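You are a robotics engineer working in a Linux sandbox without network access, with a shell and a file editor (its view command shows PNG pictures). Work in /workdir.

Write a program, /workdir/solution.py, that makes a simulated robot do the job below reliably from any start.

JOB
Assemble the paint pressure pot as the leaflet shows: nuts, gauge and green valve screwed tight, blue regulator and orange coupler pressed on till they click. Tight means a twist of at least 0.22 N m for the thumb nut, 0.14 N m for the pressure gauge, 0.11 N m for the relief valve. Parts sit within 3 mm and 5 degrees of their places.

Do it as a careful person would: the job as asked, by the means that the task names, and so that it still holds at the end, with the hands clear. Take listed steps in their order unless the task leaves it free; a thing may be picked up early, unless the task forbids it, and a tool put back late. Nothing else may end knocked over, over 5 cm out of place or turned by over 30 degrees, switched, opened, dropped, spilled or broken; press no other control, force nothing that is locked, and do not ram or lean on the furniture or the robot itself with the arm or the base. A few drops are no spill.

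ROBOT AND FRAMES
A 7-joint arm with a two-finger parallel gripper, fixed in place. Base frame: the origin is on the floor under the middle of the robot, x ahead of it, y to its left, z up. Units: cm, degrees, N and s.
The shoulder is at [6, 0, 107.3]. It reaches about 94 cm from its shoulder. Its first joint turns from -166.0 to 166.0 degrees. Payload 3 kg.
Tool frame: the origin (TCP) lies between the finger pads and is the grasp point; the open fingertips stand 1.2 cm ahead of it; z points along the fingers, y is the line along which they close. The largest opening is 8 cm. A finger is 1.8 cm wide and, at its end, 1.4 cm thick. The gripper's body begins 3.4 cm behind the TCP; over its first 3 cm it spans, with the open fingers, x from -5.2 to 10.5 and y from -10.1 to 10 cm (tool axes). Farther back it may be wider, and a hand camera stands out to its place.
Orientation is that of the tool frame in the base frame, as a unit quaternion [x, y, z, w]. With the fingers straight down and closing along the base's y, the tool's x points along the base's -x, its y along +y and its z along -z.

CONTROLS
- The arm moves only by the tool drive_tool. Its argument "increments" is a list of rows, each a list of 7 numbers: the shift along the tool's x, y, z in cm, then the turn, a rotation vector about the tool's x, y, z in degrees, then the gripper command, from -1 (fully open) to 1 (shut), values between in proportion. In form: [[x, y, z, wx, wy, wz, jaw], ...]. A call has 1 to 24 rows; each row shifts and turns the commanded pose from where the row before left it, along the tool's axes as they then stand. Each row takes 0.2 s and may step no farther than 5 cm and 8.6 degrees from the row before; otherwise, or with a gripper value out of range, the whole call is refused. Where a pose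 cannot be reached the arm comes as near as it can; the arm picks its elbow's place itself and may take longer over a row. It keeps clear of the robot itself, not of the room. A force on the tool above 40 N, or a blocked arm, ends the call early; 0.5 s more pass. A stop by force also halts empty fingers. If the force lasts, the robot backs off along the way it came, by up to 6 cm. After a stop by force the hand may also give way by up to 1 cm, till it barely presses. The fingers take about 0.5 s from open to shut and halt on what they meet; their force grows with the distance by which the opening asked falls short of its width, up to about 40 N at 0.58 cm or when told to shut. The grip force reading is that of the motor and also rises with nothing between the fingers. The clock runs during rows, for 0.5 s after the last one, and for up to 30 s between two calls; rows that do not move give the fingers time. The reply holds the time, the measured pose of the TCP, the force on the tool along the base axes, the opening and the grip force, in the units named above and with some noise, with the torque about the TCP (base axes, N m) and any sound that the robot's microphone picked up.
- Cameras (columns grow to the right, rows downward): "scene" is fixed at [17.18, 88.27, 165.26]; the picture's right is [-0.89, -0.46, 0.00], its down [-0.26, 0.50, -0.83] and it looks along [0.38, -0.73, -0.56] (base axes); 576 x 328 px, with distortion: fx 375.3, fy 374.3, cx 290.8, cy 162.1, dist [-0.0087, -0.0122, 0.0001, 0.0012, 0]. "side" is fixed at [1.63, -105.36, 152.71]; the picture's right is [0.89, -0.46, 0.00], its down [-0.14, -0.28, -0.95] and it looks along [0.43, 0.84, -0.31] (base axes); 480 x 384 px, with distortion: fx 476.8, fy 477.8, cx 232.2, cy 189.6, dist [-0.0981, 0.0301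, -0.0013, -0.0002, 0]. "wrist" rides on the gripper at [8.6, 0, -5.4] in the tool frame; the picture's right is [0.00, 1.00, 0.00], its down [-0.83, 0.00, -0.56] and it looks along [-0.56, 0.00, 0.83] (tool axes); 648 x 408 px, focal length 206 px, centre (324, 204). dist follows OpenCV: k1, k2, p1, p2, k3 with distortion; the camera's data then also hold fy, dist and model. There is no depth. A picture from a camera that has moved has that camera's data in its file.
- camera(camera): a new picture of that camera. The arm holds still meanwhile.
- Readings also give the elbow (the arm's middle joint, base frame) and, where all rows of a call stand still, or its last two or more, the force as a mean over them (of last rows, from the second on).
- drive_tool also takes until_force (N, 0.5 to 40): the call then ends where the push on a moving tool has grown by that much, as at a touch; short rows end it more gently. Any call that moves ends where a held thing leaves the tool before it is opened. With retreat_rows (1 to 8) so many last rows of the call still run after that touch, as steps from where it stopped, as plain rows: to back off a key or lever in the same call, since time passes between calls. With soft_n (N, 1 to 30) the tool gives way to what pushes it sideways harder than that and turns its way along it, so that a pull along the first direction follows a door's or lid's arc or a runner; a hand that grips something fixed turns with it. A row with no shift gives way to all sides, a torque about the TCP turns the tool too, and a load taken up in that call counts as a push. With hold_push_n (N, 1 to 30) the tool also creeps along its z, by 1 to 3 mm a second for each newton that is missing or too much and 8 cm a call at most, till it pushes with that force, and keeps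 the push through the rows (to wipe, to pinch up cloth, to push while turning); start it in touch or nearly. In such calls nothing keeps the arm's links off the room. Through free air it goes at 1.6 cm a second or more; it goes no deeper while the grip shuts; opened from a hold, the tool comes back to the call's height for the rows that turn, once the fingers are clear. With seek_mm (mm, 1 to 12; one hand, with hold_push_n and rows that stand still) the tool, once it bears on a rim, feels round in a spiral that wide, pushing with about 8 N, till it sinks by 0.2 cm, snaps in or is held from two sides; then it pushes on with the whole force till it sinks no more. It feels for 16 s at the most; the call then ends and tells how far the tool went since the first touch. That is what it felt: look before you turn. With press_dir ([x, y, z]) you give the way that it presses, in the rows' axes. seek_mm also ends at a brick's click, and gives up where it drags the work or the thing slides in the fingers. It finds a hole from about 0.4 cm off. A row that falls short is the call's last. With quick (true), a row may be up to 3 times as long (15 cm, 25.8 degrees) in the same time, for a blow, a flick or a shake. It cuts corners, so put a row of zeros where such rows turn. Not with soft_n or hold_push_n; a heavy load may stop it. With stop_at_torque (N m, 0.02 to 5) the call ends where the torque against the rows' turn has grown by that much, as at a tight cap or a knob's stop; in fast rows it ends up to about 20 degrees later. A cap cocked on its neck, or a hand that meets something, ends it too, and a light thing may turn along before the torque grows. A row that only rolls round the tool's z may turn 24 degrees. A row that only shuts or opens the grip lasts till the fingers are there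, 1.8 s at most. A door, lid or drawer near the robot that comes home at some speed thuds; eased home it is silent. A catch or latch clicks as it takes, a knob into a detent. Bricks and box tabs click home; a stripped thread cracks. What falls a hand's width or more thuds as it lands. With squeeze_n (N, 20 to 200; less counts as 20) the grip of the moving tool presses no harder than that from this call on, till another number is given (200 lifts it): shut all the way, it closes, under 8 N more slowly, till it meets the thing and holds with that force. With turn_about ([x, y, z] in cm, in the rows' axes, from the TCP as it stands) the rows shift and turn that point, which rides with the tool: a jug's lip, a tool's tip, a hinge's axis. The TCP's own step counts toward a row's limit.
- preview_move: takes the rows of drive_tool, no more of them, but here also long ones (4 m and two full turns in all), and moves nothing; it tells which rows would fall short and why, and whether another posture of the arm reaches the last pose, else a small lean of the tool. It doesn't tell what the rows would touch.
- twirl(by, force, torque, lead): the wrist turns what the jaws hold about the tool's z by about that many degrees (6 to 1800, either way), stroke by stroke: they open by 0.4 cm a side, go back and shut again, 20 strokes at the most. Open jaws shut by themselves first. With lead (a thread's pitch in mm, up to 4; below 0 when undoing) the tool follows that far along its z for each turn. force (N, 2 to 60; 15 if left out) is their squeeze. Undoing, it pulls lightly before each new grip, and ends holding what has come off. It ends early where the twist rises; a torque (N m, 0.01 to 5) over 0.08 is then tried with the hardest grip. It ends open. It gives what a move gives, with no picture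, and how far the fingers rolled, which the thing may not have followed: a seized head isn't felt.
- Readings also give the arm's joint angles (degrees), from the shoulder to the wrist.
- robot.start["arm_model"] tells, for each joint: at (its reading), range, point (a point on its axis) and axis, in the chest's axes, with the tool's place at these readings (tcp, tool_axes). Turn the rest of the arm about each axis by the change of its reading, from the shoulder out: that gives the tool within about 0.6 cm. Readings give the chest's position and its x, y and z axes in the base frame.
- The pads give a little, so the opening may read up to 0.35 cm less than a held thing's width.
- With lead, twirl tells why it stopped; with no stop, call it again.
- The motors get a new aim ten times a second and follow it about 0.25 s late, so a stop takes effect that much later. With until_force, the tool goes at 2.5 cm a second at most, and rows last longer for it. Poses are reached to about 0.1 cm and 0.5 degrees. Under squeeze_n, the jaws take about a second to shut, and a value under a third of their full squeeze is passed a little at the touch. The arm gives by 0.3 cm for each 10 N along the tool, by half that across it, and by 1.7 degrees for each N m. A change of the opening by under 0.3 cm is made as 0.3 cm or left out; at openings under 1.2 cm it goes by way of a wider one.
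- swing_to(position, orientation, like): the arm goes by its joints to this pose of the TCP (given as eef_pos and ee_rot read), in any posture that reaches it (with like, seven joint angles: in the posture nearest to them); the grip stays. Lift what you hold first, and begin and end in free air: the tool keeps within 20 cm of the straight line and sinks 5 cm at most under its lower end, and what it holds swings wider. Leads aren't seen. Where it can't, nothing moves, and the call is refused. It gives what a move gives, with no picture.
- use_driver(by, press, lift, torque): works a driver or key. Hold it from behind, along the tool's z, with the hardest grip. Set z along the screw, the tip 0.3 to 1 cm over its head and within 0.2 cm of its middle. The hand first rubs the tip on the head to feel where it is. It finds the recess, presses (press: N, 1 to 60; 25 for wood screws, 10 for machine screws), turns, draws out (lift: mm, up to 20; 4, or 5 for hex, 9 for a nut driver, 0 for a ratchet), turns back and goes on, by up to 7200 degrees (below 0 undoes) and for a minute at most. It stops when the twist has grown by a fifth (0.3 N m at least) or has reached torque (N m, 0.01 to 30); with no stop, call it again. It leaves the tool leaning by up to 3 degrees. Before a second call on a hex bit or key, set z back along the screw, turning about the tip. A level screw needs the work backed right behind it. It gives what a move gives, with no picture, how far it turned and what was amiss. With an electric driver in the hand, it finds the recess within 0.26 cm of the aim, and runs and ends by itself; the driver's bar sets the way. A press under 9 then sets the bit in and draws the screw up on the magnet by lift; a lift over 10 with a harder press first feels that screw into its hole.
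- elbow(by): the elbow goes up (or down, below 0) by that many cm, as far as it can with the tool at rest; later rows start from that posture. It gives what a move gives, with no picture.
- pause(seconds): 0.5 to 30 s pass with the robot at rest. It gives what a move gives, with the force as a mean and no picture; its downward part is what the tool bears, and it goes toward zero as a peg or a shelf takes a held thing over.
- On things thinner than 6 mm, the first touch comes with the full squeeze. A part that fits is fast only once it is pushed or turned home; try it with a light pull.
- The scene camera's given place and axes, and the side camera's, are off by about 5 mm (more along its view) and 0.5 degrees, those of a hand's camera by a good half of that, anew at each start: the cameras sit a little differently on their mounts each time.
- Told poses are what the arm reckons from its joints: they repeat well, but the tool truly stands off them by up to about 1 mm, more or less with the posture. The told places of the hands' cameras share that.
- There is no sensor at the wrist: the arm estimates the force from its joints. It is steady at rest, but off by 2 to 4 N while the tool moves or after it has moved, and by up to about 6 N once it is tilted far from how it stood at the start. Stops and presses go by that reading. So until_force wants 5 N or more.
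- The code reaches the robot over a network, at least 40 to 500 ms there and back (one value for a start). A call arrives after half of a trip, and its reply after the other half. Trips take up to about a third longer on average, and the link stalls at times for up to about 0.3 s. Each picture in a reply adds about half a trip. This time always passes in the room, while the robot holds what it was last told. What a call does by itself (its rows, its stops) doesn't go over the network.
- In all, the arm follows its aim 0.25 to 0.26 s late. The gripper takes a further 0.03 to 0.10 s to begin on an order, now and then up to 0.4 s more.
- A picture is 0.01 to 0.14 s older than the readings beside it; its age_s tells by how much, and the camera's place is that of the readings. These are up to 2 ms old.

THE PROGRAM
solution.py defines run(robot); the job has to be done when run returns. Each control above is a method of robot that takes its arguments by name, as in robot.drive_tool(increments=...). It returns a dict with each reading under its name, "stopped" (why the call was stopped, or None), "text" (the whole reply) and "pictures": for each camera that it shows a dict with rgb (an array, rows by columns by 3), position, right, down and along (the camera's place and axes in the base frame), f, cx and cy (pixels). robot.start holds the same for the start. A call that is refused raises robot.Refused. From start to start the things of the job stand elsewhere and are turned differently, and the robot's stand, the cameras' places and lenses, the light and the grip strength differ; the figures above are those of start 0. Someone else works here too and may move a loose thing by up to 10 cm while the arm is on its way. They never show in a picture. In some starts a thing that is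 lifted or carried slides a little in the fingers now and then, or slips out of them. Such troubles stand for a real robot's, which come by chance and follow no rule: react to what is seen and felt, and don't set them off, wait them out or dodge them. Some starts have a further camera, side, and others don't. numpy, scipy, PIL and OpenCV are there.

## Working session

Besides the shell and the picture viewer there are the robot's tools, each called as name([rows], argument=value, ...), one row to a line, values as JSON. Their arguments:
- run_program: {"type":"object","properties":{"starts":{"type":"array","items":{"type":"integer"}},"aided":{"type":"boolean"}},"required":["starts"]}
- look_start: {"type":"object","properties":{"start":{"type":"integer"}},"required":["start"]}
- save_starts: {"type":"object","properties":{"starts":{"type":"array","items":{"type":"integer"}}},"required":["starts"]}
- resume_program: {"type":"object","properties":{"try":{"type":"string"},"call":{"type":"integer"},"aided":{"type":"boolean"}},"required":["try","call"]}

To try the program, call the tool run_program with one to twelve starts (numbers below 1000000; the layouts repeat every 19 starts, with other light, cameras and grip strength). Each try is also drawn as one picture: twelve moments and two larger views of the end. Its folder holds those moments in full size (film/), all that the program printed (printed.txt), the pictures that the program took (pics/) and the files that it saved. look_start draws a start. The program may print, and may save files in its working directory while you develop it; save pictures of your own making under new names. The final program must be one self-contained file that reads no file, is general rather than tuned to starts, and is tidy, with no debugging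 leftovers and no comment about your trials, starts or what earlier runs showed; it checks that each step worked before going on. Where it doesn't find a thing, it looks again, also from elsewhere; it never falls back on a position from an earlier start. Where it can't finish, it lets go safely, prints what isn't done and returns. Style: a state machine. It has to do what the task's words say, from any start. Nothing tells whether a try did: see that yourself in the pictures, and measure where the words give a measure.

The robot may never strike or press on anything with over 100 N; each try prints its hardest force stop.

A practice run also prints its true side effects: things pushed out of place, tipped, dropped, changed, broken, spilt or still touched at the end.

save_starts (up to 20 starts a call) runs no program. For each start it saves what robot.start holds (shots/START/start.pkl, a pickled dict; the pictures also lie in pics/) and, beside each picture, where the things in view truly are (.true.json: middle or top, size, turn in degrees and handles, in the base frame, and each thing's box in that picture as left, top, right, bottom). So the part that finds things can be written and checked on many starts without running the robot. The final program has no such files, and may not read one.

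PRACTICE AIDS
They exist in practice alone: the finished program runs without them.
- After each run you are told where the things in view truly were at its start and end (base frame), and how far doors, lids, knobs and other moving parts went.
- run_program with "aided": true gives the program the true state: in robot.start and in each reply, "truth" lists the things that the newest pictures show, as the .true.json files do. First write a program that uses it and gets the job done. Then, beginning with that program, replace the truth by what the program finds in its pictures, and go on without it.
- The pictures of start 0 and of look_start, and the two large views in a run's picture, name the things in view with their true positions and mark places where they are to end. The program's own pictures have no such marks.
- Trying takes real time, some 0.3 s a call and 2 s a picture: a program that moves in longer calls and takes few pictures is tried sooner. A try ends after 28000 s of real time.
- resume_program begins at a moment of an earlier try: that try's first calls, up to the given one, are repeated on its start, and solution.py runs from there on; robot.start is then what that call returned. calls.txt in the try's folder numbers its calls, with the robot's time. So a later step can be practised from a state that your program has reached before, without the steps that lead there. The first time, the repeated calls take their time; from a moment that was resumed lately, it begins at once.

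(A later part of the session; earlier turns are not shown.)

```bash
cd /workdir && head -c 29000 src/70_machine.py
```

```text
# ---------------------------------------------------------------- the state machine

LEVELS = (0.0, POT_HEIGHT + 1.0, POT_HEIGHT + 2.9)      # over the board, at which a dropped part may come to rest
SURVEY_PLACES = [(0, 29, 4), (0, -29, 4), (12, -32, 4), (-6, -22, 4), (-6, 22, 4), (12, 32, 4)]
SEARCH_PLACES = [(0, 0, 0), (-10, 0, 0)] + [(x, side * y, 0) for x, y in ((-7, 17), (-7, 34), (10, 32), (24, 34))
                                            for side in (-1, 1)]


class State(Enum):
    FIND_POT = auto()
    CALIBRATE = auto()
    SURVEY = auto()
    CHOOSE = auto()
    SEARCH = auto()
    EXAMINE = auto()
    APPROACH = auto()
    MAKE_ROOM = auto()
    GRASP = auto()
    CARRY = auto()
    REFIND_POT = auto()
    INSERT = auto()
    START_THREAD = auto()
    SCREW = auto()
    TIGHTEN = auto()
    REGRIP = auto()
    RELEASE = auto()
    PRESS = auto()
    VERIFY = auto()
    CENTRE = auto()
    RETRIEVE = auto()
    SET_DOWN = auto()
    RECOVER = auto()
    FINISH = auto()


class Progress:
    """How far the present step of the leaflet has got."""

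    MOST_TRIES = 24

    def __init__(self):
        self.tries = 0          # fresh starts and troubles
        self.misses = 0         # times that the part did not go in
        self.failed = []        # tool poses that did not work
        self.part = None        # the loose part that is to be used
        self.grip = None        # how it is taken
        self.held = None        # its pose in the tool frame, while it is held
        self.askew = False      # it has tipped in the hand
        self.goal = None        # its pose when seated
        self.let_go = None      # the tool's pose and the part's in it, when it was let go on its seat
        self.offsets = []       # by which it was seen to lie off the middle of its seat
        self.last_seen = None   # where to begin a search for it
        self.views = None       # the views that are left of that search
        self.turned = 0.0       # degrees screwed in
        self.fast = False       # it was felt to be tight or heard to click


class Assembly:
    """Each state is a method of the same name that returns the next state."""

    def __init__(self, robot):
        self.robot, self.arm = robot, Arm(robot)
        self.camera = Camera()
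        self.home = self.arm.tool
        self.world = self.plan = None
        self.now = Progress()

    def run(self):
        state = State.FIND_POT
        while state:
            try:
                state = getattr(self, state.name.lower())()
            except (Trouble, self.robot.Refused) as trouble:
                print(f'{state.name}: {trouble}')
                self.now.tries += 1
                state = State.RECOVER if self.now.tries <= Progress.MOST_TRIES else State.FINISH

    # ------------------------------------------------------------ shared by the states

    @property
    def left(self):
        return STEPS[len(self.world.done):] if self.world else STEPS

    @property
    def step(self):
        return self.left[0]

    @property
    def kind(self):
        return self.step.kind

    def in_hand(self):
        """What is held, as a list of bodies."""
        return [] if self.now.held is None else [(self.kind.shape, self.arm.tool @ self.now.held)]

    def load(self):
        return np.empty((0, 3)) if self.now.held is None else carried(self.now.held, self.kind.shape.skin(2.5))

    def height(self):
        """How far what is held stands over its seat."""
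        return (self.arm.tool @ self.now.held)[2, 3] - self.now.goal[2, 3]

    def look(self):
        picture = self.robot.camera(camera='wrist')['pictures']['wrist']
        sight = Sight(self.camera, picture, self.arm.tool, self.arm.gap)
        self.arm.tool = sight.tool
        return sight

    def travel(self, goal):
        self.arm.move(*self.plan.route(goal, self.load()), goal)

    def look_at(self, target, turn=0):
        """A picture of the target, or None if there is no place to take it from."""
        viewpoint = self.plan.viewpoint(target, turn, self.load())
        if viewpoint is None:
            return None
        self.travel(viewpoint)
        return self.look()

    def take_hold(self, squeeze, anyhow=False):
        """Close the jaws gently, and harder only once they are on the part."""
        self.arm.shut(min(squeeze, 30))
        if self.arm.empty or not (anyhow or abs(self.arm.gap - self.kind.width) < 0.35):
            raise Trouble(f'the jaws closed to {self.arm.gap} cm, not on the {self.kind.name}')
        if squeeze > 30:
            self.arm.shut(squeeze)

    # ------------------------------------------------------------ getting to know the place

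    def find_pot(self):
        """Look round till something like the pot shows, and check that from above."""
        arm, height = self.arm, self.home[2, 3]
        for turn in (0, 35, 70, 35, 0, -35, -70, -35):
            self.camera.balance(self.look().hand_colour(), HAND_COLOUR)
            found = search_pot(self.look(), POT, height - np.arange(14, 42, 3))
            if found.support >= 0.5:
                centre = found.frame[:3, 3]
                above = centre + polar(-3, arm.azimuth(centre), max(height - centre[2], 19))
                arm.move(*[arm.drawn_in(downward(above, arm.azimuth(centre), -12))] * 2)
                found = search_pot(sight := self.look(), POT, [centre[2]])
                if found.support >= 0.4:
                    self.camera.balance(np.median(sight.flange_colours(found.frame), 0), FLANGE_COLOUR)
                    found = search_pot(self.look(), POT, [centre[2]])
                if found.support >= 0.75:
                    self.settle_on(found.frame)
                    return State.CALIBRATE
            azimuth = arm.azimuth(self.home[:3, 3]) + turn
            arm.move(*[downward(arm.shoulder + polar(42, azimuth, height - arm.shoulder[2]), azimuth)] * 2)
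        print('The pot is nowhere to be seen.')
        return State.FINISH

    def settle_on(self, pot):
        self.world = World(pot)
        self.plan = Planner(self.arm, self.world)

    def calibrate(self):
        """Four views of the pot give its pose, the camera's true seat on the hand and its colour cast."""
        centre, sights = self.world.pot[:3, 3], []
        azimuth = self.arm.azimuth(centre)
        for out, up, turn, lean in ((-2, 16, 0, -15), (1, 11, -70, 0), (-3, 8, 0, 20), (1, 11, 80, 0)):
            self.travel(self.arm.drawn_in(downward(centre + polar(out, azimuth, up), azimuth + turn, lean)))
            sights.append(self.look())
        self.camera.correction = np.eye(4)
        start = shifted(towards_red(sights, centre + 0.8 * UP), -0.8 * UP)
        found = fit(sights, POT, start, (2, 2, 2, 0, 0, 10), spans=(12, 6, 3, 2, 2),
                    camera_leeway=(0.3, 0.3, 0.3, 0.4, 0.4, 0.4))
        if found.support < 0.8:
            self.camera.correction, self.world = np.eye(4), None
            raise Trouble('the views of the pot do not agree')
        steel = np.median(np.vstack([sight.flange_colours(found.frame) for sight in sights]), 0)
        self.camera.balance(steel, FLANGE_COLOUR)
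        self.settle_on(found.frame)
        return State.SURVEY

    def survey(self):
        """Find the parts on both sides of the pot; while any is missing, look from other sides."""
        world = self.world
        for turn, target in itertools.product((0, 80, -60), SURVEY_PLACES):
            if sight := self.look_at(carried(world.board, target), turn):
                world.update(sight)
                for kind in KINDS.values():
                    world.search(sight, kind, world.floor + kind.stand.height)
            if not world.missing():
                break
        world.note_stands()
        return State.CHOOSE

    def refind_pot(self):
        """The pot is not where it was: look for it from above."""
        world = self.world
        shape, place = world.landmark()
        top = world.pot @ place
        hang = max(self.load()[:, 2], default=1.2)
        for offset in ((0, 0), (-3, 14), (-3, -14), (-12, 0)):
            above = top[:3, 3] + world.board[:3, :3] @ (*offset, hang + 12)
            self.travel(self.arm.drawn_in(pose(above, self.arm.tool[:3, :3])))
            sight = self.look()
            found = search_pot(sight, shape, [top[2, 3]], self.in_hand())
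            if found.support >= LEAST_SUPPORT and abs(found.frame[2, 3] - top[2, 3]) < 1.5:
                world.pot = shifted(found.frame, (top[2, 3] - found.frame[2, 3]) * UP) @ inverse(place)
                if world.follow_pot(sight, self.in_hand()):
                    return State.CARRY if self.in_hand() else State.REGRIP if self.now.turned else State.VERIFY
        raise Trouble('the pot is out of sight')

    # ------------------------------------------------------------ fetching a part

    def choose(self):
        now, world = self.now, self.world
        if not self.left or now.tries > Progress.MOST_TRIES:
            return State.FINISH
        if self.kind in world.missing():
            return State.SEARCH
        now.part = min((part for part in world.loose if part.kind is self.kind),
                       key=lambda part: (part.sure, apart(part.frame, world.pot) + 10 * part.refusals))
        if not now.part.sure:
            return State.EXAMINE
        now.tries, now.last_seen, now.views = now.tries + 1, now.part.middle, None
        return State.APPROACH

    def search(self):
        """Look round the part's last place, then over the pot and all of the board, at last on the bench too."""
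        world, now = self.world, self.now
        if now.views is None:
            last = world.pot[:3, 3] if now.last_seen is None else now.last_seen
            places = sorted(carried(world.board, SEARCH_PLACES), key=lambda place: np.linalg.norm(place - last))
            now.views = [(0, last), (90, last), *itertools.product((0, 110), places)]
        while now.views:
            turn, place = now.views.pop(0)
            if sight := self.look_at(np.array([*place[:2], world.floor + 3]), turn):
                world.update(sight)
                for level in LEVELS + (-BENCH_DEPTH,) * (turn > 90):
                    world.search_lost(sight, self.kind, world.floor + level)
                if self.kind not in world.missing():
                    return State.CHOOSE
        print(f'A {self.kind.name} is nowhere to be seen.')
        return State.FINISH

    def examine(self):
        """Look at a doubtful part from three sides."""
        part = self.now.part
        views = (self.look_at(part.middle, turn) for turn in (0, 75, -70, 150, 35))
        sights = list(itertools.islice(filter(None, views), 3))
        if sights:
            self.world.confirm(sights, part)
        else:
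            self.world.loose.remove(part)
        return State.CHOOSE

    def approach(self):
        """Go over the part and see that it is still there."""
        now = self.now
        now.grip = self.plan.grasp(now.part, self.step, now.failed)
        if now.grip is None:
            return State.MAKE_ROOM
        self.arm.jaw = 1 - now.grip.opening / 4
        now.failed.append(now.grip.tool)
        self.travel(self.arm.drawn_in(self.off_grip(STAND_OFF + 5)))
        now.failed.pop()
        return State.GRASP if self.keeps_still(1.0) else State.CHOOSE

    def off_grip(self, distance):
        return shifted(self.now.grip.tool, distance * self.now.grip.way)

    def keeps_still(self, limit):
        """Look at the chosen part, and move the grip with it. False if it is gone or the grip no longer suits."""
        now, before = self.now, self.now.part.frame
        self.world.update(self.look(), now.part)
        if now.part not in self.world.loose or np.abs(now.part.frame - before)[:3, 3].max() > limit:
            return False
        now.grip = now.grip._replace(tool=now.part.frame @ inverse(before) @ now.grip.tool)
        return self.plan.crowding(self.off_grip(0.1), now.grip.opening, self.world.bodies()) < np.inf

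    def make_room(self):
        """The hand does not get at the part. If the pot is in the way, slide that aside a little."""
        arm, world = self.arm, self.world
        touch, shift = self.plan.push(self.now.part)
        if touch is None:
            self.now.part.refusals += 1
            raise Trouble(f'there is no room to grip the {self.kind.name}')
        arm.shut(200)
        self.travel(shifted(touch, -2 * unit(shift)))
        arm.feel(shifted(touch, shift), step=0.3, force=arm.SHOVE)
        world.pot = shifted(world.pot, max((arm.tool - touch)[:3, 3] @ unit(shift), 0) * unit(shift))
        arm.follow([shifted(arm.tool, -2 * unit(shift))])
        self.now.part.sure = False
        sight = self.look_at(world.pot[:3, 3])
        return State.CHOOSE if sight and world.follow_pot(sight) else State.REFIND_POT

    def grasp(self):
        arm, now, kind, part = self.arm, self.now, self.kind, self.now.part
        now.failed.append(now.grip.tool)
        self.travel(self.off_grip(STAND_OFF))
        if not self.keeps_still(0.8):
            return State.CHOOSE
        if arm.feel(self.off_grip(0.6)):
            raise Trouble('the fingers met something')
        if arm.feel(now.grip.tool, step=0.15):
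            arm.move(shifted(arm.tool, 0.1 * UP))
        rough = now.grip.detours == ROUGH
        self.take_hold(30 if rough else kind.squeeze, rough)
        held, gap = inverse(arm.tool) @ part.frame, arm.gap
        held[1, 3] = (inverse(now.grip.tool) @ part.frame)[1, 3]    # the jaws centre what they close on
        snagged = arm.feel(shifted(arm.tool, kind.lift * now.grip.way), force=arm.SNAG)
        if snagged or arm.empty or (arm.gap < gap - 0.4 and not rough):
            if not arm.empty:
                arm.feel(now.grip.tool, step=0.3)
            raise Trouble(f'the {kind.name} did not come up with the hand')
        now.failed.pop()
        self.world.loose.remove(part)
        now.held, now.misses, now.askew = held, 0, False
        return State.SET_DOWN if now.grip.detours else State.CARRY

    def carry(self):
        """Take the part over its seat, and measure both in one picture."""
        now, world = self.now, self.world
        goal = self.plan.placing(self.step, now.held, now.failed)[1]
        if goal is None:
            return State.SET_DOWN
        turn = inverse(world.seat(self.step)) @ goal
        self.travel(shifted(goal, (self.kind.entry + HOVER) * UP) @ inverse(now.held))
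        sight = self.look()
        if not self.measure_held(sight):
            now.askew = True
            raise Trouble(f'the {self.kind.name} does not sit in the hand as it should')
        if not world.follow_pot(sight, self.in_hand()):
            now.tries += 1
            return State.REFIND_POT if now.tries <= Progress.MOST_TRIES else State.FINISH
        now.goal = world.seat(self.step) @ turn
        if self.kind.thread and self.arm.slant(now.goal @ inverse(now.held)) > 12:
            return State.SET_DOWN
        return State.INSERT

    def measure_held(self, sight):
        """Fit the part in the hand, where it may have slid down or turned."""
        kind, frame = self.kind, sight.tool @ self.now.held
        about = pose(sight.tool[:3, 3], spin(bearing(sight.tool[:3, 1]) - 90))
        if kind.large:
            leeway, spans = (0.3, 0.2, 0.3, 3, 3, 4), (10, 5, 3, 2)
        else:
            leeway, spans = (0.08, 0.1, 0.3, 0.6, 0.4 if kind.stand is BLOCK else 1.5, kind.period / 9), (5, 3, 2)
        changes = [(0.0, pose())] + [(0.04, pose(slide * UP)) for slide in np.arange(0.3, -min(1 + kind.grip / 10, 2.3), -0.3)]
        changes += [(0.1, pose(axes=rotation((0, angle, 0)))) for angle in (-12, -6, -3, 3, 6, 12)]
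        changes += [(0.06, pose(axes=spin(angle))) for angle in (-12, -6, 6, 12) if kind.large]
        fits = []
        for doubt, change in changes:
            found = fit([sight], kind.shape, about @ change @ inverse(about) @ frame, leeway, (), spans, about)
            fits.append(found._replace(support=found.support - doubt))
        found = best_of(fits)
        if found.support >= 0.4:
            self.now.held = inverse(sight.tool) @ found.frame
        return found.support >= 0.4

    def set_down(self):
        """Put the part on the board to take it afresh: upright if the grip allows it, or else on its side."""
        arm, now, kind = self.arm, self.now, self.kind
        tilts = [tilt(now.part.frame)] if now.grip.detours == ROUGH else [0, kind.lying]
        tool = self.plan.free_spot(self.step, now.held, tilts)
        if tool is None:
            raise Trouble(f'there is no free place for the {kind.name}')
        into_block = kind.stand is BLOCK and tilt(tool @ now.held) < 20
        self.travel(shifted(tool, kind.lift * UP))
        if not arm.feel(shifted(tool, 1.0 * UP)):
            arm.feel(shifted(tool, -0.3 * UP), step=0.12, force=arm.LIGHT_TOUCH)
        elif into_block:
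            arm.seek()
            arm.feel(shifted(arm.tool, (tool[2, 3] - arm.tool[2, 3]) * UP))
        if arm.empty:
            raise Trouble(f'the {kind.name} has left the hand')
        now.part, now.held = Part(kind, arm.tool @ now.held, sure=False), None
        now.last_seen = now.part.middle
        self.world.loose.append(now.part)
        arm.let_go()
        arm.feel(arm.tool @ pose(-STAND_OFF * UP))
        return State.CHOOSE

    # ------------------------------------------------------------ fitting it

    def insert(self):
        arm, now, kind = self.arm, self.now, self.kind
        if kind.keyed:
            now.goal = now.goal @ pose(axes=spin((0, 0.6, -0.6)[now.misses % 3]))
        tool = now.goal @ inverse(now.held)
        now.misses += 1
        for over in (1.1, 0.85, 0.6, 0.35):
            if arm.feel(shifted(tool, (kind.entry + over) * UP)):
                raise Trouble(f'the {kind.name} met something over its seat')
            error = inverse(now.goal) @ arm.tool @ now.held
            if over < 1 and np.linalg.norm(error[:2, 3]) + kind.keyed * STUD_CIRCLE * abs(error[1, 0]) < 0.05:
                break
        lowest, hanging = self.plan.lowest(self.step, tool), arm.force[2]
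        end = lowest - 0.25 * (lowest == kind.rest)
        slack = min(0.3, (kind.entry - kind.rest) / 2)
        self.sink((max(kind.entry - 0.5, end), end + 0.6, end), hanging)
        if self.height() > lowest + slack:
            arm.seek()
            if apart(arm.tool, tool) < 0.7:
                self.sink((end + 0.6, end), hanging)
        if self.height() > lowest + slack + 0.15 or apart(arm.tool, tool) > 0.7:
            now.failed.append(tool)
            raise Trouble(f'the {kind.name} does not go in')
        if kind.wall:
            arm.creep(tool[:3, 3])
        return State.START_THREAD if kind.thread else State.RELEASE

    def sink(self, heights, hanging):
        """Lower what is held straight down through these heights over its seat, till it bears on something."""
        arm = self.arm
        for height in heights:
            drop = self.height() - height
            if arm.force[2] > hanging + 4:
                return
            if drop > 0.05:
                step, force = (0.4, arm.TOUCH) if drop > 1.6 else (0.1, arm.LIGHT_TOUCH)
                if arm.feel(shifted(arm.tool, -drop * UP), step=step, force=force):
                    return

    def start_thread(self):
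        """Turn the part about its own axis without letting go, and try it with a light pull."""
        arm, now = self.arm, self.now
        axis, start, roll = pose((arm.tool @ now.held)[:3, 3]), arm.tool, arm.roll
        angles = np.arange(0, arm.roll_range[1] - 12 - roll, 8)
        arm.follow([axis @ pose(-(0.08 + self.kind.thread.pitch * angle / 360) * UP, spin(-angle)) @ inverse(axis) @ start
                    for angle in angles], stop_at_torque=0.4)
        turned, before = arm.roll - roll, arm.tool
        arm.feel(shifted(before, 0.6 * UP), step=0.1)
        if arm.tool[2, 3] - before[2, 3] > 0.4:
            raise Trouble('the thread did not take')
        now.turned = turned
        now.goal = pose((*(before @ now.held)[:2, 3], now.goal[2, 3]))
        now.held = None
        arm.move(before)
        return State.SCREW

    def on_thread(self):
        """The upright tool pose on the part that is being screwed in, with the wrist's roll as it stands."""
        kind = self.kind
        height = kind.grip + max(kind.rest - kind.thread.pitch * self.now.turned / 360, 0)
        return downward(self.now.goal[:3, 3] + height * UP, self.arm.heading(self.arm.tool)[1])

    def screw(self):
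        """Long strokes with a light grip, till about half a turn is left."""
        arm, now, thread = self.arm, self.now, self.kind.thread
        while (left := 360 * thread.turns - 130 - now.turned) > 60:
            arm.open(self.kind.opening)
            arm.turn(-min(thread.stroke, arm.roll - arm.roll_range[0] - 15))
            arm.move(self.on_thread())
            self.take_hold(20)
            roll = arm.roll
            arm.turn(min(left, arm.roll_range[1] - 12 - roll), stop_at_torque=0.35)
            now.turned += arm.roll - roll
            if arm.stopped and arm.roll - roll < 60:
                break
        return State.TIGHTEN

    def tighten(self):
        arm, now, kind = self.arm, self.now, self.kind
        arm.open(kind.opening)
        arm.turn(-kind.thread.stroke / 2 if arm.roll > 0 else 0)
        for _ in range(5):
            arm.move(self.on_thread())
            arm.twirl(240, kind.thread)
            if arm.gap < kind.width - 0.5:
                raise Trouble(f'the {kind.name} is not between the jaws')
            if 'rose to the torque' in (arm.stopped or ''):
                now.fast = True
                return State.RELEASE
        raise Trouble(f'the {kind.name} does not come tight')

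    def regrip(self):
        """After trouble with a part on its thread: see whether it is still there, and go back to it."""
        arm, now = self.arm, self.now
        sight = self.look()
        if not self.world.follow_pot(sight):
            return State.REFIND_POT
        if self.seated(sight, self.kind.rest + 0.3) is None:
            now.turned = 0
            return State.CHOOSE
        now.goal = self.world.seat(self.step)
        self.travel(shifted(self.on_thread(), STAND_OFF * UP))
        if arm.feel(self.on_thread()):
            raise Trouble('the fingers met something')
        return State.SCREW

    def release(self):
        arm, now = self.arm, self.now
        if now.held is not None:
            now.goal = pose((*(arm.tool @ now.held)[:2, 3], now.goal[2, 3]))
            now.let_go, now.held = (arm.tool, now.held), None
        now.last_seen = self.world.seat(self.step)[:3, 3]
        arm.open(self.kind.opening)
        arm.rise(STAND_OFF + 0.5)
        return State.PRESS if self.kind.clicks else State.VERIFY

    def press(self):
        """Push on the part's top with a fingertip, harder each time, till it clicks."""
        arm, now = self.arm, self.now
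        top = now.goal[:3, 3] + (self.kind.shape.height + self.kind.rest) * UP
        touch = downward(top + 1.2 * UP, arm.heading(arm.tool)[1]) @ pose((0, 0.55, 0))
        arm.shut(200)
        arm.move(shifted(touch, 1.0 * UP))
        arm.sounds.clear()
        for force, step in ((24, 0.1), (36, 0.1), (38, 0.25), (38, 0.5)):
            arm.move(shifted(touch, 0.4 * UP))
            arm.follow([shifted(touch, -2.0 * UP)], step, until_force=force)
            depth = touch[2, 3] - arm.tool[2, 3]
            arm.follow([shifted(arm.tool, 1.0 * UP)])
            now.fast = any('snap' in sound or 'click' in sound for sound in arm.sounds)
            if now.fast or depth > 0.8:
                break
        arm.rise(2)
        arm.open(self.kind.opening)
        if not now.fast:
            raise Trouble(f'the {self.kind.name} did not click')
        return State.VERIFY

    def seated(self, sight, highest=0.3):
        """The part's pose if the picture shows it on its seat, no higher over it than given; else None."""
        kind, seat = self.kind, self.world.seat(self.step)
        lean, turn = 2 * kind.large, min(kind.period / 6, 12)
        fits = []
        for start in kind.turnings(seat):
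            for over, spans in ((0.0, (3, 2)), (0.0, (6, 3, 2)), (highest + 0.6, (6, 3, 2))):
                found = fit([sight], kind.shape, shifted(start, over * UP), (0.2, 0.2, 0.15, lean, lean, turn),
                            self.world.assembly(), spans)
                fits.append(found._replace(support=found.support - 0.1 * bool(over)))
        frame, support, _ = best_of(fits)
        flat = kind.shape.height < 1     # even when cocked, a ring shows much of a seated one's outline
        clear = support >= max(0.45, flat * (0.85 - 0.07 * self.now.tries))
        placed = apart(frame, seat) < 0.3 + 0.3 * kind.large and frame[2, 3] - seat[2, 3] < highest
        return frame if clear and placed and tilt(frame) < 2.5 else None

    def verify(self):
        """Look at the part on its seat, if need be from other sides."""
        world, now, step, kind = self.world, self.now, self.step, self.kind
        for turn in (0 if kind.wall else None, 40, 150):
            target = np.array([*world.seat(step)[:2, 3], world.pot[2, 3] - 2])
            sight = self.look() if turn is None else self.look_at(target, turn)
            if not sight or not (kind.keyed or world.follow_pot(sight, [(kind.shape, world.seat(step))])):
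                continue
            frame = self.seated(sight)
            if frame is None and not (now.fast and turn):
                continue
            if kind.wall and apart(frame, world.seat(step)) > 0.11 + 0.01 * len(now.offsets) ** 2:
                now.offsets.append((frame - world.seat(step))[:3, 3] * (1, 1, 0))
                return State.CENTRE
            world.done.append(step)
            world.follow_pot(sight)
            self.now = Progress()
            print(f'Done: {step.title}.')
            return State.CHOOSE
        raise Trouble(f'the {kind.name} is not on its seat')

    def back_to(self, tool):
        """Lower the open hand to a grip on the pot."""
        self.travel(shifted(tool, STAND_OFF * UP))
        if self.arm.feel(shifted(tool, 0.6 * UP)) or self.arm.feel(tool, step=0.15):
            self.arm.move(shifted(self.arm.tool, 0.1 * UP))

    def centre(self):
        """Take a ring or cup where it was let go, and slide it to the middle of its seat."""
        arm, now, kind = self.arm, self.now, self.kind
        if now.let_go is None:
            held = inverse(downward((0, kind.wall, kind.grip), 0))
            tool = self.plan.placing(self.step, held)[1] @ inverse(held)
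            now.let_go = shifted(tool, now.offsets[-1] + self.plan.lowest(self.step, tool) * UP), held
        tool, held = now.let_go
        self.back_to(tool)
        arm.creep(tool[:3, 3])
        self.take_hold(20)
        arm.creep(tool[:3, 3] - now.offsets[-1])
        now.let_go = arm.tool, held
        return State.RELEASE

    def retrieve(self):
        """Take the part again where it was let go, as it does not sit right."""
        arm, now = self.arm, self.now
        (tool, held), now.let_go = now.let_go, None
        self.back_to(tool)
        self.take_hold(self.kind.squeeze)
        now.held = inverse(arm.tool) @ tool @ held
        arm.rise(self.kind.entry + HOVER)
        return State.CARRY

    # ------------------------------------------------------------ trouble, and the end

    def recover(self):
        """Get the hand into free air, and take up the step where it can be taken up."""
        arm, now = self.arm, self.now
        if self.world is None:
            arm.move(arm.drawn_in(shifted(arm.tool, (self.home[2, 3] - arm.tool[2, 3]) * UP)))
            return State.FIND_POT
        arm.wait()
        dropped = now.held is not None and arm.empty
        if dropped:
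            now.last_seen, now.held = carried(arm.tool @ now.held, self.kind.shape.middle), None
        if now.held is None:
            if now.part:
                now.part.sure = False
            arm.let_go(self.kind.opening)
            arm.rise(STAND_OFF, now.grip.way if now.grip else UP)
            if dropped and not (self.kind.thread or self.kind.clicks):
                if apart(pose(now.last_seen), self.world.seat(self.step)) < 4:
                    return State.VERIFY     # it may have fallen into place
            return State.REGRIP if now.turned else State.RETRIEVE if now.let_go else State.CHOOSE
        if now.goal is not None and apart(arm.tool @ now.held, now.goal) < 3:
            if arm.feel(shifted(arm.tool, max(self.kind.entry + HOVER - self.height(), 0.5) * UP), force=arm.SNAG):
                now.held, now.turned = None, 90.0 * bool(self.kind.thread)      # the pot holds it fast
                return State.RECOVER
        afresh = now.askew or now.grip.detours or now.m
```

```bash
cd /workdir && tail -c +28900 src/70_machine.py; cat src/20_shapes.py
```

```text
 it fast
                return State.RECOVER
        afresh = now.askew or now.grip.detours or now.misses >= 4 or now.tries % 6 == 0
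        return State.SET_DOWN if afresh else State.CARRY

    def finish(self):
        """Let go of whatever is held, clear the hand and report."""
        for action in (self.put_away, self.withdraw):
            try:
                action()
            except (Trouble, self.robot.Refused) as trouble:
                print(f'FINISH: {trouble}')
        print('Not done: ' + '; '.join(step.title for step in self.left) if self.left else 'The pot is assembled.')

    def put_away(self):
        if self.now.held is not None and not self.arm.empty:
            self.set_down()

    def withdraw(self):
        if self.left:
            self.now.held = None
            self.arm.let_go(self.kind.opening)
        self.arm.rise(STAND_OFF)
        if self.world:
            self.travel(self.home)


def run(robot):
    Assembly(robot).run()
# The pot's frame lies in the middle of its flange, with x away from the red pin.
# A part's frame lies in the middle of its foot.
STUDS, PIN, STUD_CIRCLE = (0, 120, 240), 180, 8.1
GREEN_PORT, WHITE_PORT, BLUE_PORT, PORT_CIRCLE = 180, 60, 300, 4.7
POT_HEIGHT, LID_SEAT = 9.2, 0.6
FLANGE_COLOUR = np.array([153.0, 142.0, 135.5])

POT = Shape(solid(STEEL, 9.55, -0.1, 0, bore=5.56) + solid(SHADE, 5.56, -0.02, -0.01)
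            + solid(UNKNOWN, 9.54, -1.0, -0.1) + solid(UNKNOWN, 6.5, -8.0, -1.0) + solid(UNKNOWN, 8.0, -POT_HEIGHT, -8.0)
            + circle_of(STUDS, STUD_CIRCLE, UNKNOWN, 0.4, 0, 2.8) + circle_of([PIN], STUD_CIRCLE, RED, 0.28, 0, 1.7))
GASKET = Shape(solid(RED, 7.53, 0, 0.6, bore=5.88))
LINER = Shape(solid(WHITE, 5.46, 7.5, 9.38, bore=5.0) + solid(SHADE, 5.25, 9.38, 9.39)
              + solid(WHITE, 5.35, 6.0, 7.5, bore=5.0)
              + sum((solid(WHITE, 5.03 + 0.08 * k, 1.5 * k, 1.5 * (k + 1)) for k in range(4)), []))
CLOSED_LID = Shape(solid(STEEL, 9.59, 0.7, 0.8) + solid(UNKNOWN, 9.58, 0, 0.7) + solid(UNKNOWN, 6.3, 0.8, 2.3)
                   + solid(UNKNOWN, 1.55, 2.3, 4.6) + solid(SHADE, 0.62, 4.6, 4.61)
                   + circle_of([PIN], STUD_CIRCLE, RED, 0.88, 0.8, 0.82)
                   + circle_of([GREEN_PORT], PORT_CIRCLE, GREEN, 1.1, 2.3, 2.54)
                   + circle_of([BLUE_PORT], PORT_CIRCLE, BLUE, 1.08, 2.3, 2.54)
                   + circle_of([WHITE_PORT], PORT_CIRCLE, UNKNOWN, 1.1, 2.3, 2.54)
                   + circle_of([GREEN_PORT, WHITE_PORT], PORT_CIRCLE, UNKNOWN, 0.32, 2.54, 3.4)
                   + circle_of([BLUE_PORT], PORT_CIRCLE, UNKNOWN, 0.5, 2.54, 3.7))
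LID = Shape(CLOSED_LID.solids + circle_of(STUDS, STUD_CIRCLE, SHADE, 0.44, 0.8, 0.81))
WASHER = Shape(solid(BRASS, 1.07, 0.09, 0.38))
NUT = Shape(solid(BLACK, 1.38, 1.46, 2.65) + circle_of(range(0, 360, 72), 1.1, BLACK, 0.56, 1.46, 2.65)
            + solid(BLACK, 0.97, 0.06, 1.46))
VALVE = Shape(solid(GREEN, 1.21, 2.75, 3.88) + solid(BRASS, 0.72, 0, 1.0) + solid(BRASS, 0.61, 1.0, 2.75), slack=0.16)
GAUGE = Shape(solid(WHITE, 1.76, 4.4, 4.42) + solid(UNKNOWN, 1.8, 4.15, 4.4) + solid(MIRROR, 2.0, 2.92, 4.15)
              + solid(BRASS, 0.83, 0, 1.15) + solid(BRASS, 0.6, 1.15, 2.92), slack=0.24)
TUBE = Shape(solid(BRASS, 1.05, 11.92, 13.25) + solid(BRASS, 0.33, 13.25, 14.3) + solid(MIRROR, 0.55, 0, 11.92),
             slack=0.14)
COUPLER = Shape(solid(ORANGE, 1.0, 0.07, 1.93) + solid(STEEL, 0.32, 1.93, 3.6))
REGULATOR = Shape(solid(BLUE, 1.39, 3.36, 5.02) + solid(BLUE, 1.1, 5.02, 5.3) + solid(BLACK, 1.58, 1.55, 3.36)
                  + solid(BRASS, 1.06, 0.04, 1.55))

# The board's frame lies on its top, under the pot. The leaflet leans back behind the pot.
BOARD_AREA, BENCH_DEPTH = ((-14, -43), (33, 43)), 5.6
FURNITURE = ((Box((*BOARD_AREA[0], -BENCH_DEPTH), (*BOARD_AREA[1], 0)), pose()),
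             (Box((-150, -150, -100), (150, 150, -BENCH_DEPTH)), pose()),
             (Box((13, -21, 0), (33, 21, 4.4)), pose()),
             (Box((0, -21, 0), (15, 21, 36)), pose((13.5, 0, 4.4), rotation((0, 35.5, 0)))))


# ---------------------------------------------------------------- the kit and the leaflet's steps

PLAY = 1.4      # by how much the jaws open wider than what they take

Thread = namedtuple('Thread', 'turns pitch stroke torque')
Stand = namedtuple('Stand', 'height boxes')


@dataclass(frozen=True, eq=False)
class Kind:
    """How a kind of part looks, is held and goes in."""
    name: str
    shape: Shape
    grip: float             # height of the TCP over the part's foot
    width: float            # between the jaws
    squeeze: float
    entry: float            # height over its seat at which it meets its counterpart
    rest: float = 0.0       # height at which it stops until it is turned or pressed
    wall: float = 0.0       # rings and cups are held by the wall, this far from their axis; they have play
    spare: float = 0.03     # further room to leave under the fingertips as it is let go
    period: float = 0.0     # angle after which it looks the same again; 0 if it is round
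    lying: float = 90.0     # its tilt when it lies on its side
    steady: float = 90.0    # tilt from which it rocks back on its foot
    stand: Stand = Stand(0.0, ())
    thread: Thread = None
    clicks: bool = False

    @property
    def opening(self):
        return self.width + PLAY

    @property
    def keyed(self):
        return self.period == 360

    @property
    def large(self):
        return self.shape.large

    @property
    def topples(self):
        return self.steady < 90

    @property
    def flat_topped(self):
        return self.shape.radius[self.shape.high.argmax()] > 0.9

    @property
    def lift(self):
        """How far it has to go straight up to be free of its stand."""
        return max([4.0] + [box.middle[2] + box.half[2] + 1.2 for box in self.stand.boxes])

    def turnings(self, frame):
        """Poses from which a fit has to start if the part's turn is unknown."""
        angles = (0, self.period / 3, -self.period / 3) if self.period and not self.keyed else (0,)
        return [frame @ pose(axes=spin(angle)) for angle in angles]


RAILS = Stand(0.8, [Box((x - 0.4, -8, -0.8), (x + 0.4, 8, 0)) for x in (-3.8, 3.8)])
PEDESTAL = Stand(0.7, [Box((-0.5, -0.5, -0.7), (0.5, 0.5, 0))])
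PEG = Stand(0.0, [Box((-0.2, -0.2, 0), (0.2, 0.2, 0.6))])
BLOCK = Stand(0.0, [Box((-1.4, -1.4, 0), (1.4, 1.4, 4.5))])

KINDS = {kind.name: kind for kind in (
    Kind('lid', LID, 4.1, 3.05, 200, 2.2, period=360),
    Kind('gasket', GASKET, 0.9, 1.6, 25, 2.8, wall=6.7, stand=RAILS),
    Kind('liner', LINER, 9.0, 0.5, 20, 8.2, wall=5.2, spare=0.25, lying=87, steady=35),
    Kind('regulator', REGULATOR, 4.65, 2.9, 200, 1.1, 0.1, steady=15, stand=PEG, clicks=True),
    Kind('gauge', GAUGE, 4.2, 3.95, 30, 0.9, 0.4, steady=10, stand=PEG, thread=Thread(3, 0.1, 288, 0.28)),
    Kind('valve', VALVE, 3.8, 2.45, 30, 0.72, 0.3, lying=80, steady=11, stand=PEG, thread=Thread(3, 0.1, 270, 0.23)),
    Kind('coupler', COUPLER, 1.7, 1.95, 200, 1.0, 0.1, steady=30, stand=PEG, clicks=True),
    Kind('tube', TUBE, 13.25, 2.15, 200, 11.8, lying=88, steady=3, stand=BLOCK),
    Kind('nut', NUT, 2.7, 3.1, 30, 1.0, 0.72, period=72, steady=22, thread=Thread(6, 0.125, 288, 0.38)),
    Kind('washer', WASHER, 0.9, 2.1, 200, 1.4, stand=PEDESTAL))}


@dataclass(frozen=True, eq=False)
class Step:
    title: str
    kind: Kind
    place: np.ndarray       # of the part's foot, in the pot's frame


STEPS = [Step(title, KINDS[name], np.asarray(place, float)) for title, name, place in (
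    ('gasket on the flange', 'gasket', (0, 0, 0)),
    ('liner into the pot', 'liner', (0, 0, -7.6)),
    ('lid on, red hole over the pin', 'lid', (0, 0, LID_SEAT)),
    *((f'washer {n} on its stud', 'washer', polar(STUD_CIRCLE, angle, 1.4)) for n, angle in enumerate(STUDS, 1)),
    *((f'thumb nut {n} screwed tight', 'nut', polar(STUD_CIRCLE, angle, 1.8)) for n, angle in enumerate(STUDS, 1)),
    ('green relief valve screwed tight', 'valve', polar(PORT_CIRCLE, GREEN_PORT, 3.2)),
    ('pressure gauge screwed tight', 'gauge', polar(PORT_CIRCLE, WHITE_PORT, 3.2)),
    ('pickup tube through the lid', 'tube', (0, 0, -6.6)),
    ('orange coupler clicked on', 'coupler', (0, 0, 6.8)),
    ('blue regulator clicked on', 'regulator', polar(PORT_CIRCLE, BLUE_PORT, 3.2)))]
```

```bash
cd /workdir && cat dev/t16.py dev/probe.py dev/trace.py dev/lg.sh dev/fl.sh; python3 dev/t16.py 026; ls runs | tail -30
```

```text
"""true angle past whole turns of each threaded part"""
exec(open('/workdir/dev/lib.py').read())
R={}
for run in sorted(glob.glob('/workdir/runs/0[1-9][0-9]_*')):
    if not os.path.exists(run+'/shots.pkl') or run<'/workdir/runs/019' or (len(sys.argv)>1 and sys.argv[1] not in run): continue
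    S=load(run+'/shots.pkl'); last=None
    for d in S:
        if d['state']=='carry': last=d
        if d['state']=='verify' and last is not None and d['snap']['goal'] is not None and last['snap']['done']==d['snap']['done']:
            c=d['snap']['goal'][:2,3]
            def rel(d,name):
                T=[t for t in d['truth'] if name in t['name'] and np.linalg.norm(t['centre'][:2]-c)<1]; P=[t for t in d['truth'] if 'pot lid' in t['name']]
                return T[0]['yaw']-P[0]['yaw'] if T and P else None
            for name in ('thumb nut','relief valve','pressure gauge'):
                a,b=rel(last,name),rel(d,name)
                if a is not None and b is not None: R.setdefault(os.path.basename(run),[]).append(name.split()[1][0]+str(int(wrapped(a-b))))
            last=None
for k,v in R.items(): print(k,*v)


def _probe(s):
    arm, w = s.arm, s.world
    for st in STEPS:
        k = st.kind
        if not k.thread: continue
        seat = w.seat(st)
        def yaw():
            s.look(); P = [t for t in _spy.truth if 'pot lid' in t['name']]
            T = min((t for t in _spy.truth if NAMES[k.name] in t['name']), key=lambda t: np.linalg.norm(t['centre'] - seat[:3, 3]))
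            return T['yaw'] - P[0]['yaw']
        opts = [(max(s.plan.crowding(t @ pose(axes=spin(a)), k.width + 0.9 * (a == 0), [b for b in w.bodies() if not (b[0] is k.shape and apart(b[1], seat) < 1)]) for a in (-40, -20, 0, 12)) + 0.02 * abs(arm.roll_at(t) + 40), t) for t in (downward(seat[:3, 3] + (k.grip + 0.2) * UP, y) for y in range(0, 360, 10)) if arm.reaches(t)]
        c, tool = min(opts, key=cheapest)
        if c == np.inf: print('no room', st.title); continue
        arm.open(k.width + 0.9); s.travel(shifted(tool, 4 * UP)); a = yaw()
        if arm.feel(tool, step=0.3): print('met'); arm.rise(4); continue
        arm.shut(200); r0 = arm.roll; M = []; a1 = yaw()
        for d, n in ((-4, 10), (3, 16)):
            for i in range(n):
                arm.drive([(0, 0, 0, 0, 0, d), (0,) * 6, (0,) * 6]); rep = s.robot.pause(seconds=0.5); M.append(f"{arm.roll - r0:.0f}:{rep['moment'][2]:.2f}")
            M.append(f'| true {yaw() - a1:.0f} |')
        arm.open(k.width + 0.9); arm.rise(4)
        _print(st.title, a1 - a, ' '.join(M))
Traced.finish = _probe


# ---------------------------------------------------------------- development tracing (not part of the final program)
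import base64, copy, pickle, time, traceback
RESUME = None
_log = open('log.txt', 'w', buffering=1)
np.set_printoptions(precision=2, suppress=True, linewidth=200)
_print = print
def print(*a):
    _print(*a, file=_log)
    if not str(a[0]).startswith('Done'): _print(_spy.n, ' '.join(map(str, a))[:(70 if 'Traceback' not in str(a) and 'File' not in str(a) else 900)])
def note(*a): _print('      ', *a, file=_log)
def brief(frame): return f'{frame[:3, 3]} yaw {bearing(frame[:3, 0]):.1f} tilt {tilt(frame):.1f}'

class Spy:
    def __init__(s, robot):
        s.r, s.Refused, s.start, s.n, s.t, s.shots, s.truth = robot, robot.Refused, robot.start, 0, 0, [], robot.start.get('truth', [])
    def __getattr__(s, name):
        def call(**kw):
            rep = getattr(s.r, name)(**kw); s.n += 1; s.t = rep.get('t', s.t)
            rows = np.array(kw.pop('increments', [[0] * 7]))
            if name == 'camera':
                s.truth = rep.get('truth', []); note(f'#{s.n} picture')
            else:
                note(f'#{s.n} t{s.t:.0f} {name[:5]} n{len(rows)} d{rows[:, :3].sum(0)} r{rows[:, 3:6].sum(0).round()} j{rows[-1, 6]:.2f}', *[f'{k}={v}' for k, v in kw.items() if k != 'press_dir'],
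                     '->', rep['eef_pos'], 'F', rep['contact_force'], 'M', rep['moment'], 'gap', rep['finger_gap'], 'J7', rep['joint angles'][6], rep['stopped'] or '', *[l for l in rep['text'].splitlines() if l.startswith('heard')])
            return rep
        return call

NAMES = dict(lid='pot lid', gasket='lid gasket', liner='pot liner', regulator='air regulator', gauge='pressure gauge', valve='relief valve', coupler='hose coupler', tube='pickup tube', nut='thumb nut', washer='brass washer')
def against(kind, frame):
    c = carried(frame, kind.shape.middle)
    T = [t for t in _spy.truth if NAMES[kind.name] in t['name']]
    if not T: return ''
    t = min(T, key=lambda t: np.linalg.norm(c - t['centre']))
    return f"| minus true {c - t['centre']} yaw {wrapped(bearing(frame[:3, 0]) - 90 - t['yaw'], kind.period or 360) if kind.period else 0:.1f} true tilt {t['tilt']}"

class Traced(Assembly):
    def look(s):
        sight = super().look()
        sight.number = _spy.n
        _spy.shots.append(dict(n=_spy.n, state=s.at, truth=_spy.truth, gap=s.arm.gap, snap=s.snapshot()))
        return sight
    def snapshot(s, pairs=False):
        w = s.world
        return dict(offset=s.camera.offset, pairs=s.camera.pairs[:40] if pairs else None, mount=s.camera.mount, correction=s.camera.correction, gains=s.camera.gains, home=s.home, jaw=s.arm.jaw, n=_spy.n,
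                    start={k: _spy.start[k] for k in ('arm_model', 'chest position')},
                    pot=w and w.pot, board=w and w.board, done=w and len(w.done), held=s.now.held, goal=s.now.goal,
                    furniture=w and [(b.middle - b.half, b.middle + b.half, f) for b, f in w.furniture], loose=w and [(p.kind.name, p.frame, 1) for p in w.loose])
    def measure_held(s, sight):
        before = s.now.held; ok = super().measure_held(sight)
        note('held', ok, 'change', (sight.tool @ s.now.held)[:3, 3] - (sight.tool @ before)[:3, 3], rotation_vector(before[:3, :3].T @ s.now.held[:3, :3]), brief(sight.tool @ s.now.held), against(s.kind, sight.tool @ s.now.held))
        return ok
    def keeps_still(s, limit):
        ok = super().keeps_still(limit)
        note('part', ok, brief(s.now.part.frame), against(s.kind, s.now.part.frame))
        return ok
    def seated(s, sight, *a):
        f = super().seated(sight, *a)
        P = [t for t in _spy.truth if 'pot body' in t['name']]; G = [t for t in _spy.truth if NAMES[s.kind.name] in t['name']]
        note('seated', f is not None, 'seat', against(s.kind, s.world.seat(s.step)), *(['OFF', s.kind.name, (f - s.world.pot)[:2, 3], 'true', np.subtract(G[0]['centre'], P[0]['centre'])[:2]] if f is not None and s.kind.wall and P and G else []))
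        return f

def _traced(name):
    def state(s):
        s.at = name
        if name == 'choose' and not s.now.tries:
            _points[_spy.n] = s.snapshot(True); pickle.dump(_points, open('points.pkl', 'wb')); pickle.dump(_spy.shots, open('shots.pkl', 'wb'))
        _print(f'== {name} {s.left[0].title if s.left else ""} (after #{_spy.n}, t {_spy.t:.0f}, cpu {time.process_time():.0f})', file=_log)
        result = getattr(Assembly, name)(s)
        if name in ('examine', 'search') and s.left:
            note('KNOWN', *[f'{int(p.sure)} {carried(inverse(s.world.board), p.middle).round(1)} tilt {tilt(p.frame):.0f} {against(p.kind, p.frame)};' for p in s.world.loose if p.kind is s.kind and (not p.sure or np.linalg.norm(p.middle - s.now.part.middle) < 8)])
        if name == 'approach' and s.now.grip: note('GRIP detours', s.now.grip.detours, f'opening {s.now.grip.opening:.1f} slant {s.arm.slant(s.now.grip.tool):.0f} way', s.now.grip.way)
        if name == 'set_down': note(f'PUT tilt {tilt(s.now.part.frame):.0f} at', carried(inverse(s.world.board), s.now.part.middle))
        return result
    return state
for _state in State: setattr(Traced, _state.name.lower(), _traced(_state.name.lower()))
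_fit = fit
def fit(sights, shape, frame, *a, **kw):
    found = _fit(sights, shape, frame, *a, **kw)
    caller = traceback.extract_stack(limit=4)
    if {f.name for f in caller} & {'follow_pot', 'seated', 'calibrate'}:
        note('fit', [k for k, v in globals().items() if v is shape][0], brief(found.frame), 'moved', found.frame[:3, 3] - frame[:3, 3], f'support {found.support:.2f} count {found.count}')
    return found
_points = {}

def run(robot):
    global _spy
    _spy = Spy(robot)
    if RESUME:
        d = pickle.loads(base64.b64decode(RESUME)); _spy.n = d['n']
        _spy.start = dict(_spy.drive_tool(increments=[[0] * 6 + [d['jaw']]]), **d['start'])
    job = Traced(_spy)
    if RESUME:
        job.camera.mount, job.camera.correction, job.camera.gains, job.home, job.arm.jaw = d['mount'], d['correction'], d['gains'], d['home'], d['jaw']
        job.camera.pairs, job.camera.offset = d['pairs'], d['offset']
        w = job.world = World(d['pot']); job.plan = Planner(job.arm, w); w.board = d['board']; w.done = STEPS[:d['done']]
        w.furniture = [(Box(a, b), f) for a, b, f in d['furniture']]; w.loose = [Part(KINDS[n], f) for n, f, su in d['loose']]
        job.find_pot = lambda: State.CHOOSE
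    try:
        job.run()
    except Exception:
        print(traceback.format_exc()[-900:])
    pickle.dump(_spy.shots, open('shots.pkl', 'wb'))
    _print('calls', _spy.n, 't', round(_spy.t), 'cpu', round(time.process_time()))
# lg.sh RUN from to : compact log between two call numbers
python3 - "$@" <<'P'
import sys,re,glob
f=glob.glob(f'/workdir/runs/{sys.argv[1]}/log.txt')[0]; a,b=int(sys.argv[2]),int(sys.argv[3]); n=0
for l in open(f):
    l=l.strip(); m=re.match(r'#(\d+)',l)
    if m: n=int(m.group(1))
    if not a<=n<=b or l.endswith('picture'): continue
    l=re.sub(r'stopped in row (\d+): the force on the tool changed.*?tool got',r'TOUCH\1',l); l=re.sub(r' \(after.*','',l)
    l=l.replace('until_force','uf').replace('drive ','').replace('minus true','-T').replace('support','s').replace('squeeze_n','sq').replace(', ',' ')
    l=re.sub(r' r\[[-0. ]*\]','',l); l=re.sub(r' d\[[-0. ]*\]','',l); l=re.sub(r'\s+',' ',l).replace('[ ','[').replace(' ]',']')
    if len(sys.argv)<5: l=re.sub(r' M \[.*?\]','',l)
    l=re.sub(r' t\d+ ',' ',l); l=re.sub(r' j-?\d\.\d\d','',l); l=re.sub(r'(?<![\d])0\.(\d)',r'.\1',l)
    if l.startswith('fit'): l=re.sub(r'\[.*?\] yaw','yaw',l,count=1)
    print(l[:230])
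P
# fl.sh RUN from to : flow only
bash /workdir/dev/lg.sh $1 $2 $3 | grep -v "^fit\|^part True\|^== \(choose\|recover\|approach\|grasp\|examine\)" | awk '/^#/ { if ($0 ~ /TOUCH|stopped|sq=30|heard|seek/) {sub(/ d\[[^]]*\]/,""); sub(/ r\[[^]]*\]/,""); sub(/ J7 [-0-9.]*/,""); print substr($0,1,120)}; next } /^==/ {print $1,$2; next} {print substr($0,1,170)}' | sed 's/ yaw .0 true tilt/ tt/g'
026_start109 n23 n21 n18 v-1 g-3
026_start119 n18 n14 n16 v1 g-1
026_start131 n25 n24 n20 v-9 g0
026_start134 n25 n19 n20 v-1 g-1
026_start154 n25 n16 n28 v0 g-2
026_start77 n31 n19 n16 v-1 g-2
021_start69
021_start70
021_start71
022_start72
022_start73
022_start74
022_start75
022_start76
022_start77
026_start109
026_start119
026_start131
026_start134
026_start154
026_start77
027_start119
027_start61
027_start64
027_start77
028_start102
028_start110
028_start119
028_start141
028_start143
028_start57
028_start61
028_start64
029_start154
030_start154
031_start154
```

```bash
cd /workdir && for r in 029 030 031; do echo == $r; cat runs/${r}_start154/printed.txt | cut -c1-700; done; ls runs/026_start154
```

```text
== 029
thumb nut 1 screwed tight (-21.0, -90.0) (-22.0, -90.0) [0.53]
thumb nut 2 screwed tight (33.0, -90.0) (22.0, -90.0) [0.12, 0.06, 0.08, 0.08, 0.14, 0.19, 0.23, 0.14, 0.11, 0.16, 0.2, 0.24, 0.15, 0.15]
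thumb nut 3 screwed tight (-41.0, -90.0) (-41.0, -90.0) [0.38]
green relief valve screwed tight (-60.0, -90.0) (-60.0, -90.0) [0.38]
pressure gauge screwed tight (16.0, -90.0) (15.0, -90.0) [0.27]
calls 555 t 1138 cpu 4
== 030
472 no room thumb nut 1 screwed tight
472 no room thumb nut 2 screwed tight
472 no room thumb nut 3 screwed tight
472 no room green relief valve screwed tight
472 no room pressure gauge screwed tight
calls 472 t 1011 cpu 2
== 031
472 no room thumb nut 1 screwed tight
thumb nut 2 screwed tight 0.0 -4:0.23 -8:0.23 -12:0.22 -16:0.15 -20:0.25 -24:0.20 -28:0.18 -32:0.24 -36:0.18 -40:0.21 | true 39 | -37:0.20 -34:0.11 -31:0.10 -28:0.14 -25:0.12 -22:0.16 -19:0.14 -16:0.26 -13:0.20 -10:0.17 -8:0.23 -4:0.29 -2:0.08 1:0.23 4:0.28 8:0.21 | true -1 |
thumb nut 3 screwed tight 0.0 -4:0.22 -8:0.20 -12:-0.12 -16:0.09 -20:-0.08 -23:-0.07 -28:-0.02 -31:0.04 -36:0.06 -39:0.09 | true 39 | -36:0.06 -34:0.14 -31:0.12 -28:0.07 -25:0.15 -22:0.16 -18:0.04 -16:0.00 -13:-0.13 -10:0.24 -7:-0.10 -4:0.00 -2:0.35 2:-0.09 5:0.16 8:0.00 | true 3 |
green relief valve screwed tight 0.0 -4:-0.10 -8:0.06 -12:0.09 -16:0.12 -20:0.10 -24:0.20 -28:0.12 -32:0.14 -36:0.14 -40:0.08 | true 40 | -37:0.09 -34:0.01 -31:-0.06 -28:0.10 -25:0.10 -22:0.13 -19:0.21 -16:0.23 -13:0.29 -10:0.28 -8:0.28 -4:0.31 -2:0.38 1:0.57 4:0.55 7:0.38 | true 0 |
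pressure gauge screwed tight 0.0 -4:-0.08 -8:-0.08 -12:-0.02 -16:-0.11 -20:-0.10 -24:-0.02 -28:-0.03 -32:0.06 -36:0.03 -40:0.07 | true 40 | -37:0.06 -34:0.24 -31:0.26 -28:0.24 -25:0.19 -23:0.24 -19:0.20 -16:0.18 -14:0.27 -10:0.15 -8:0.20 -5:0.36 -2:0.22 1:0.61 3:0.87 7:0.67 | true -1 |
calls 720 t 1330 cpu 4
calls.txt
film
film.png
log.txt
pics
points.pkl
printed.txt
shots.pkl
solution.py
```

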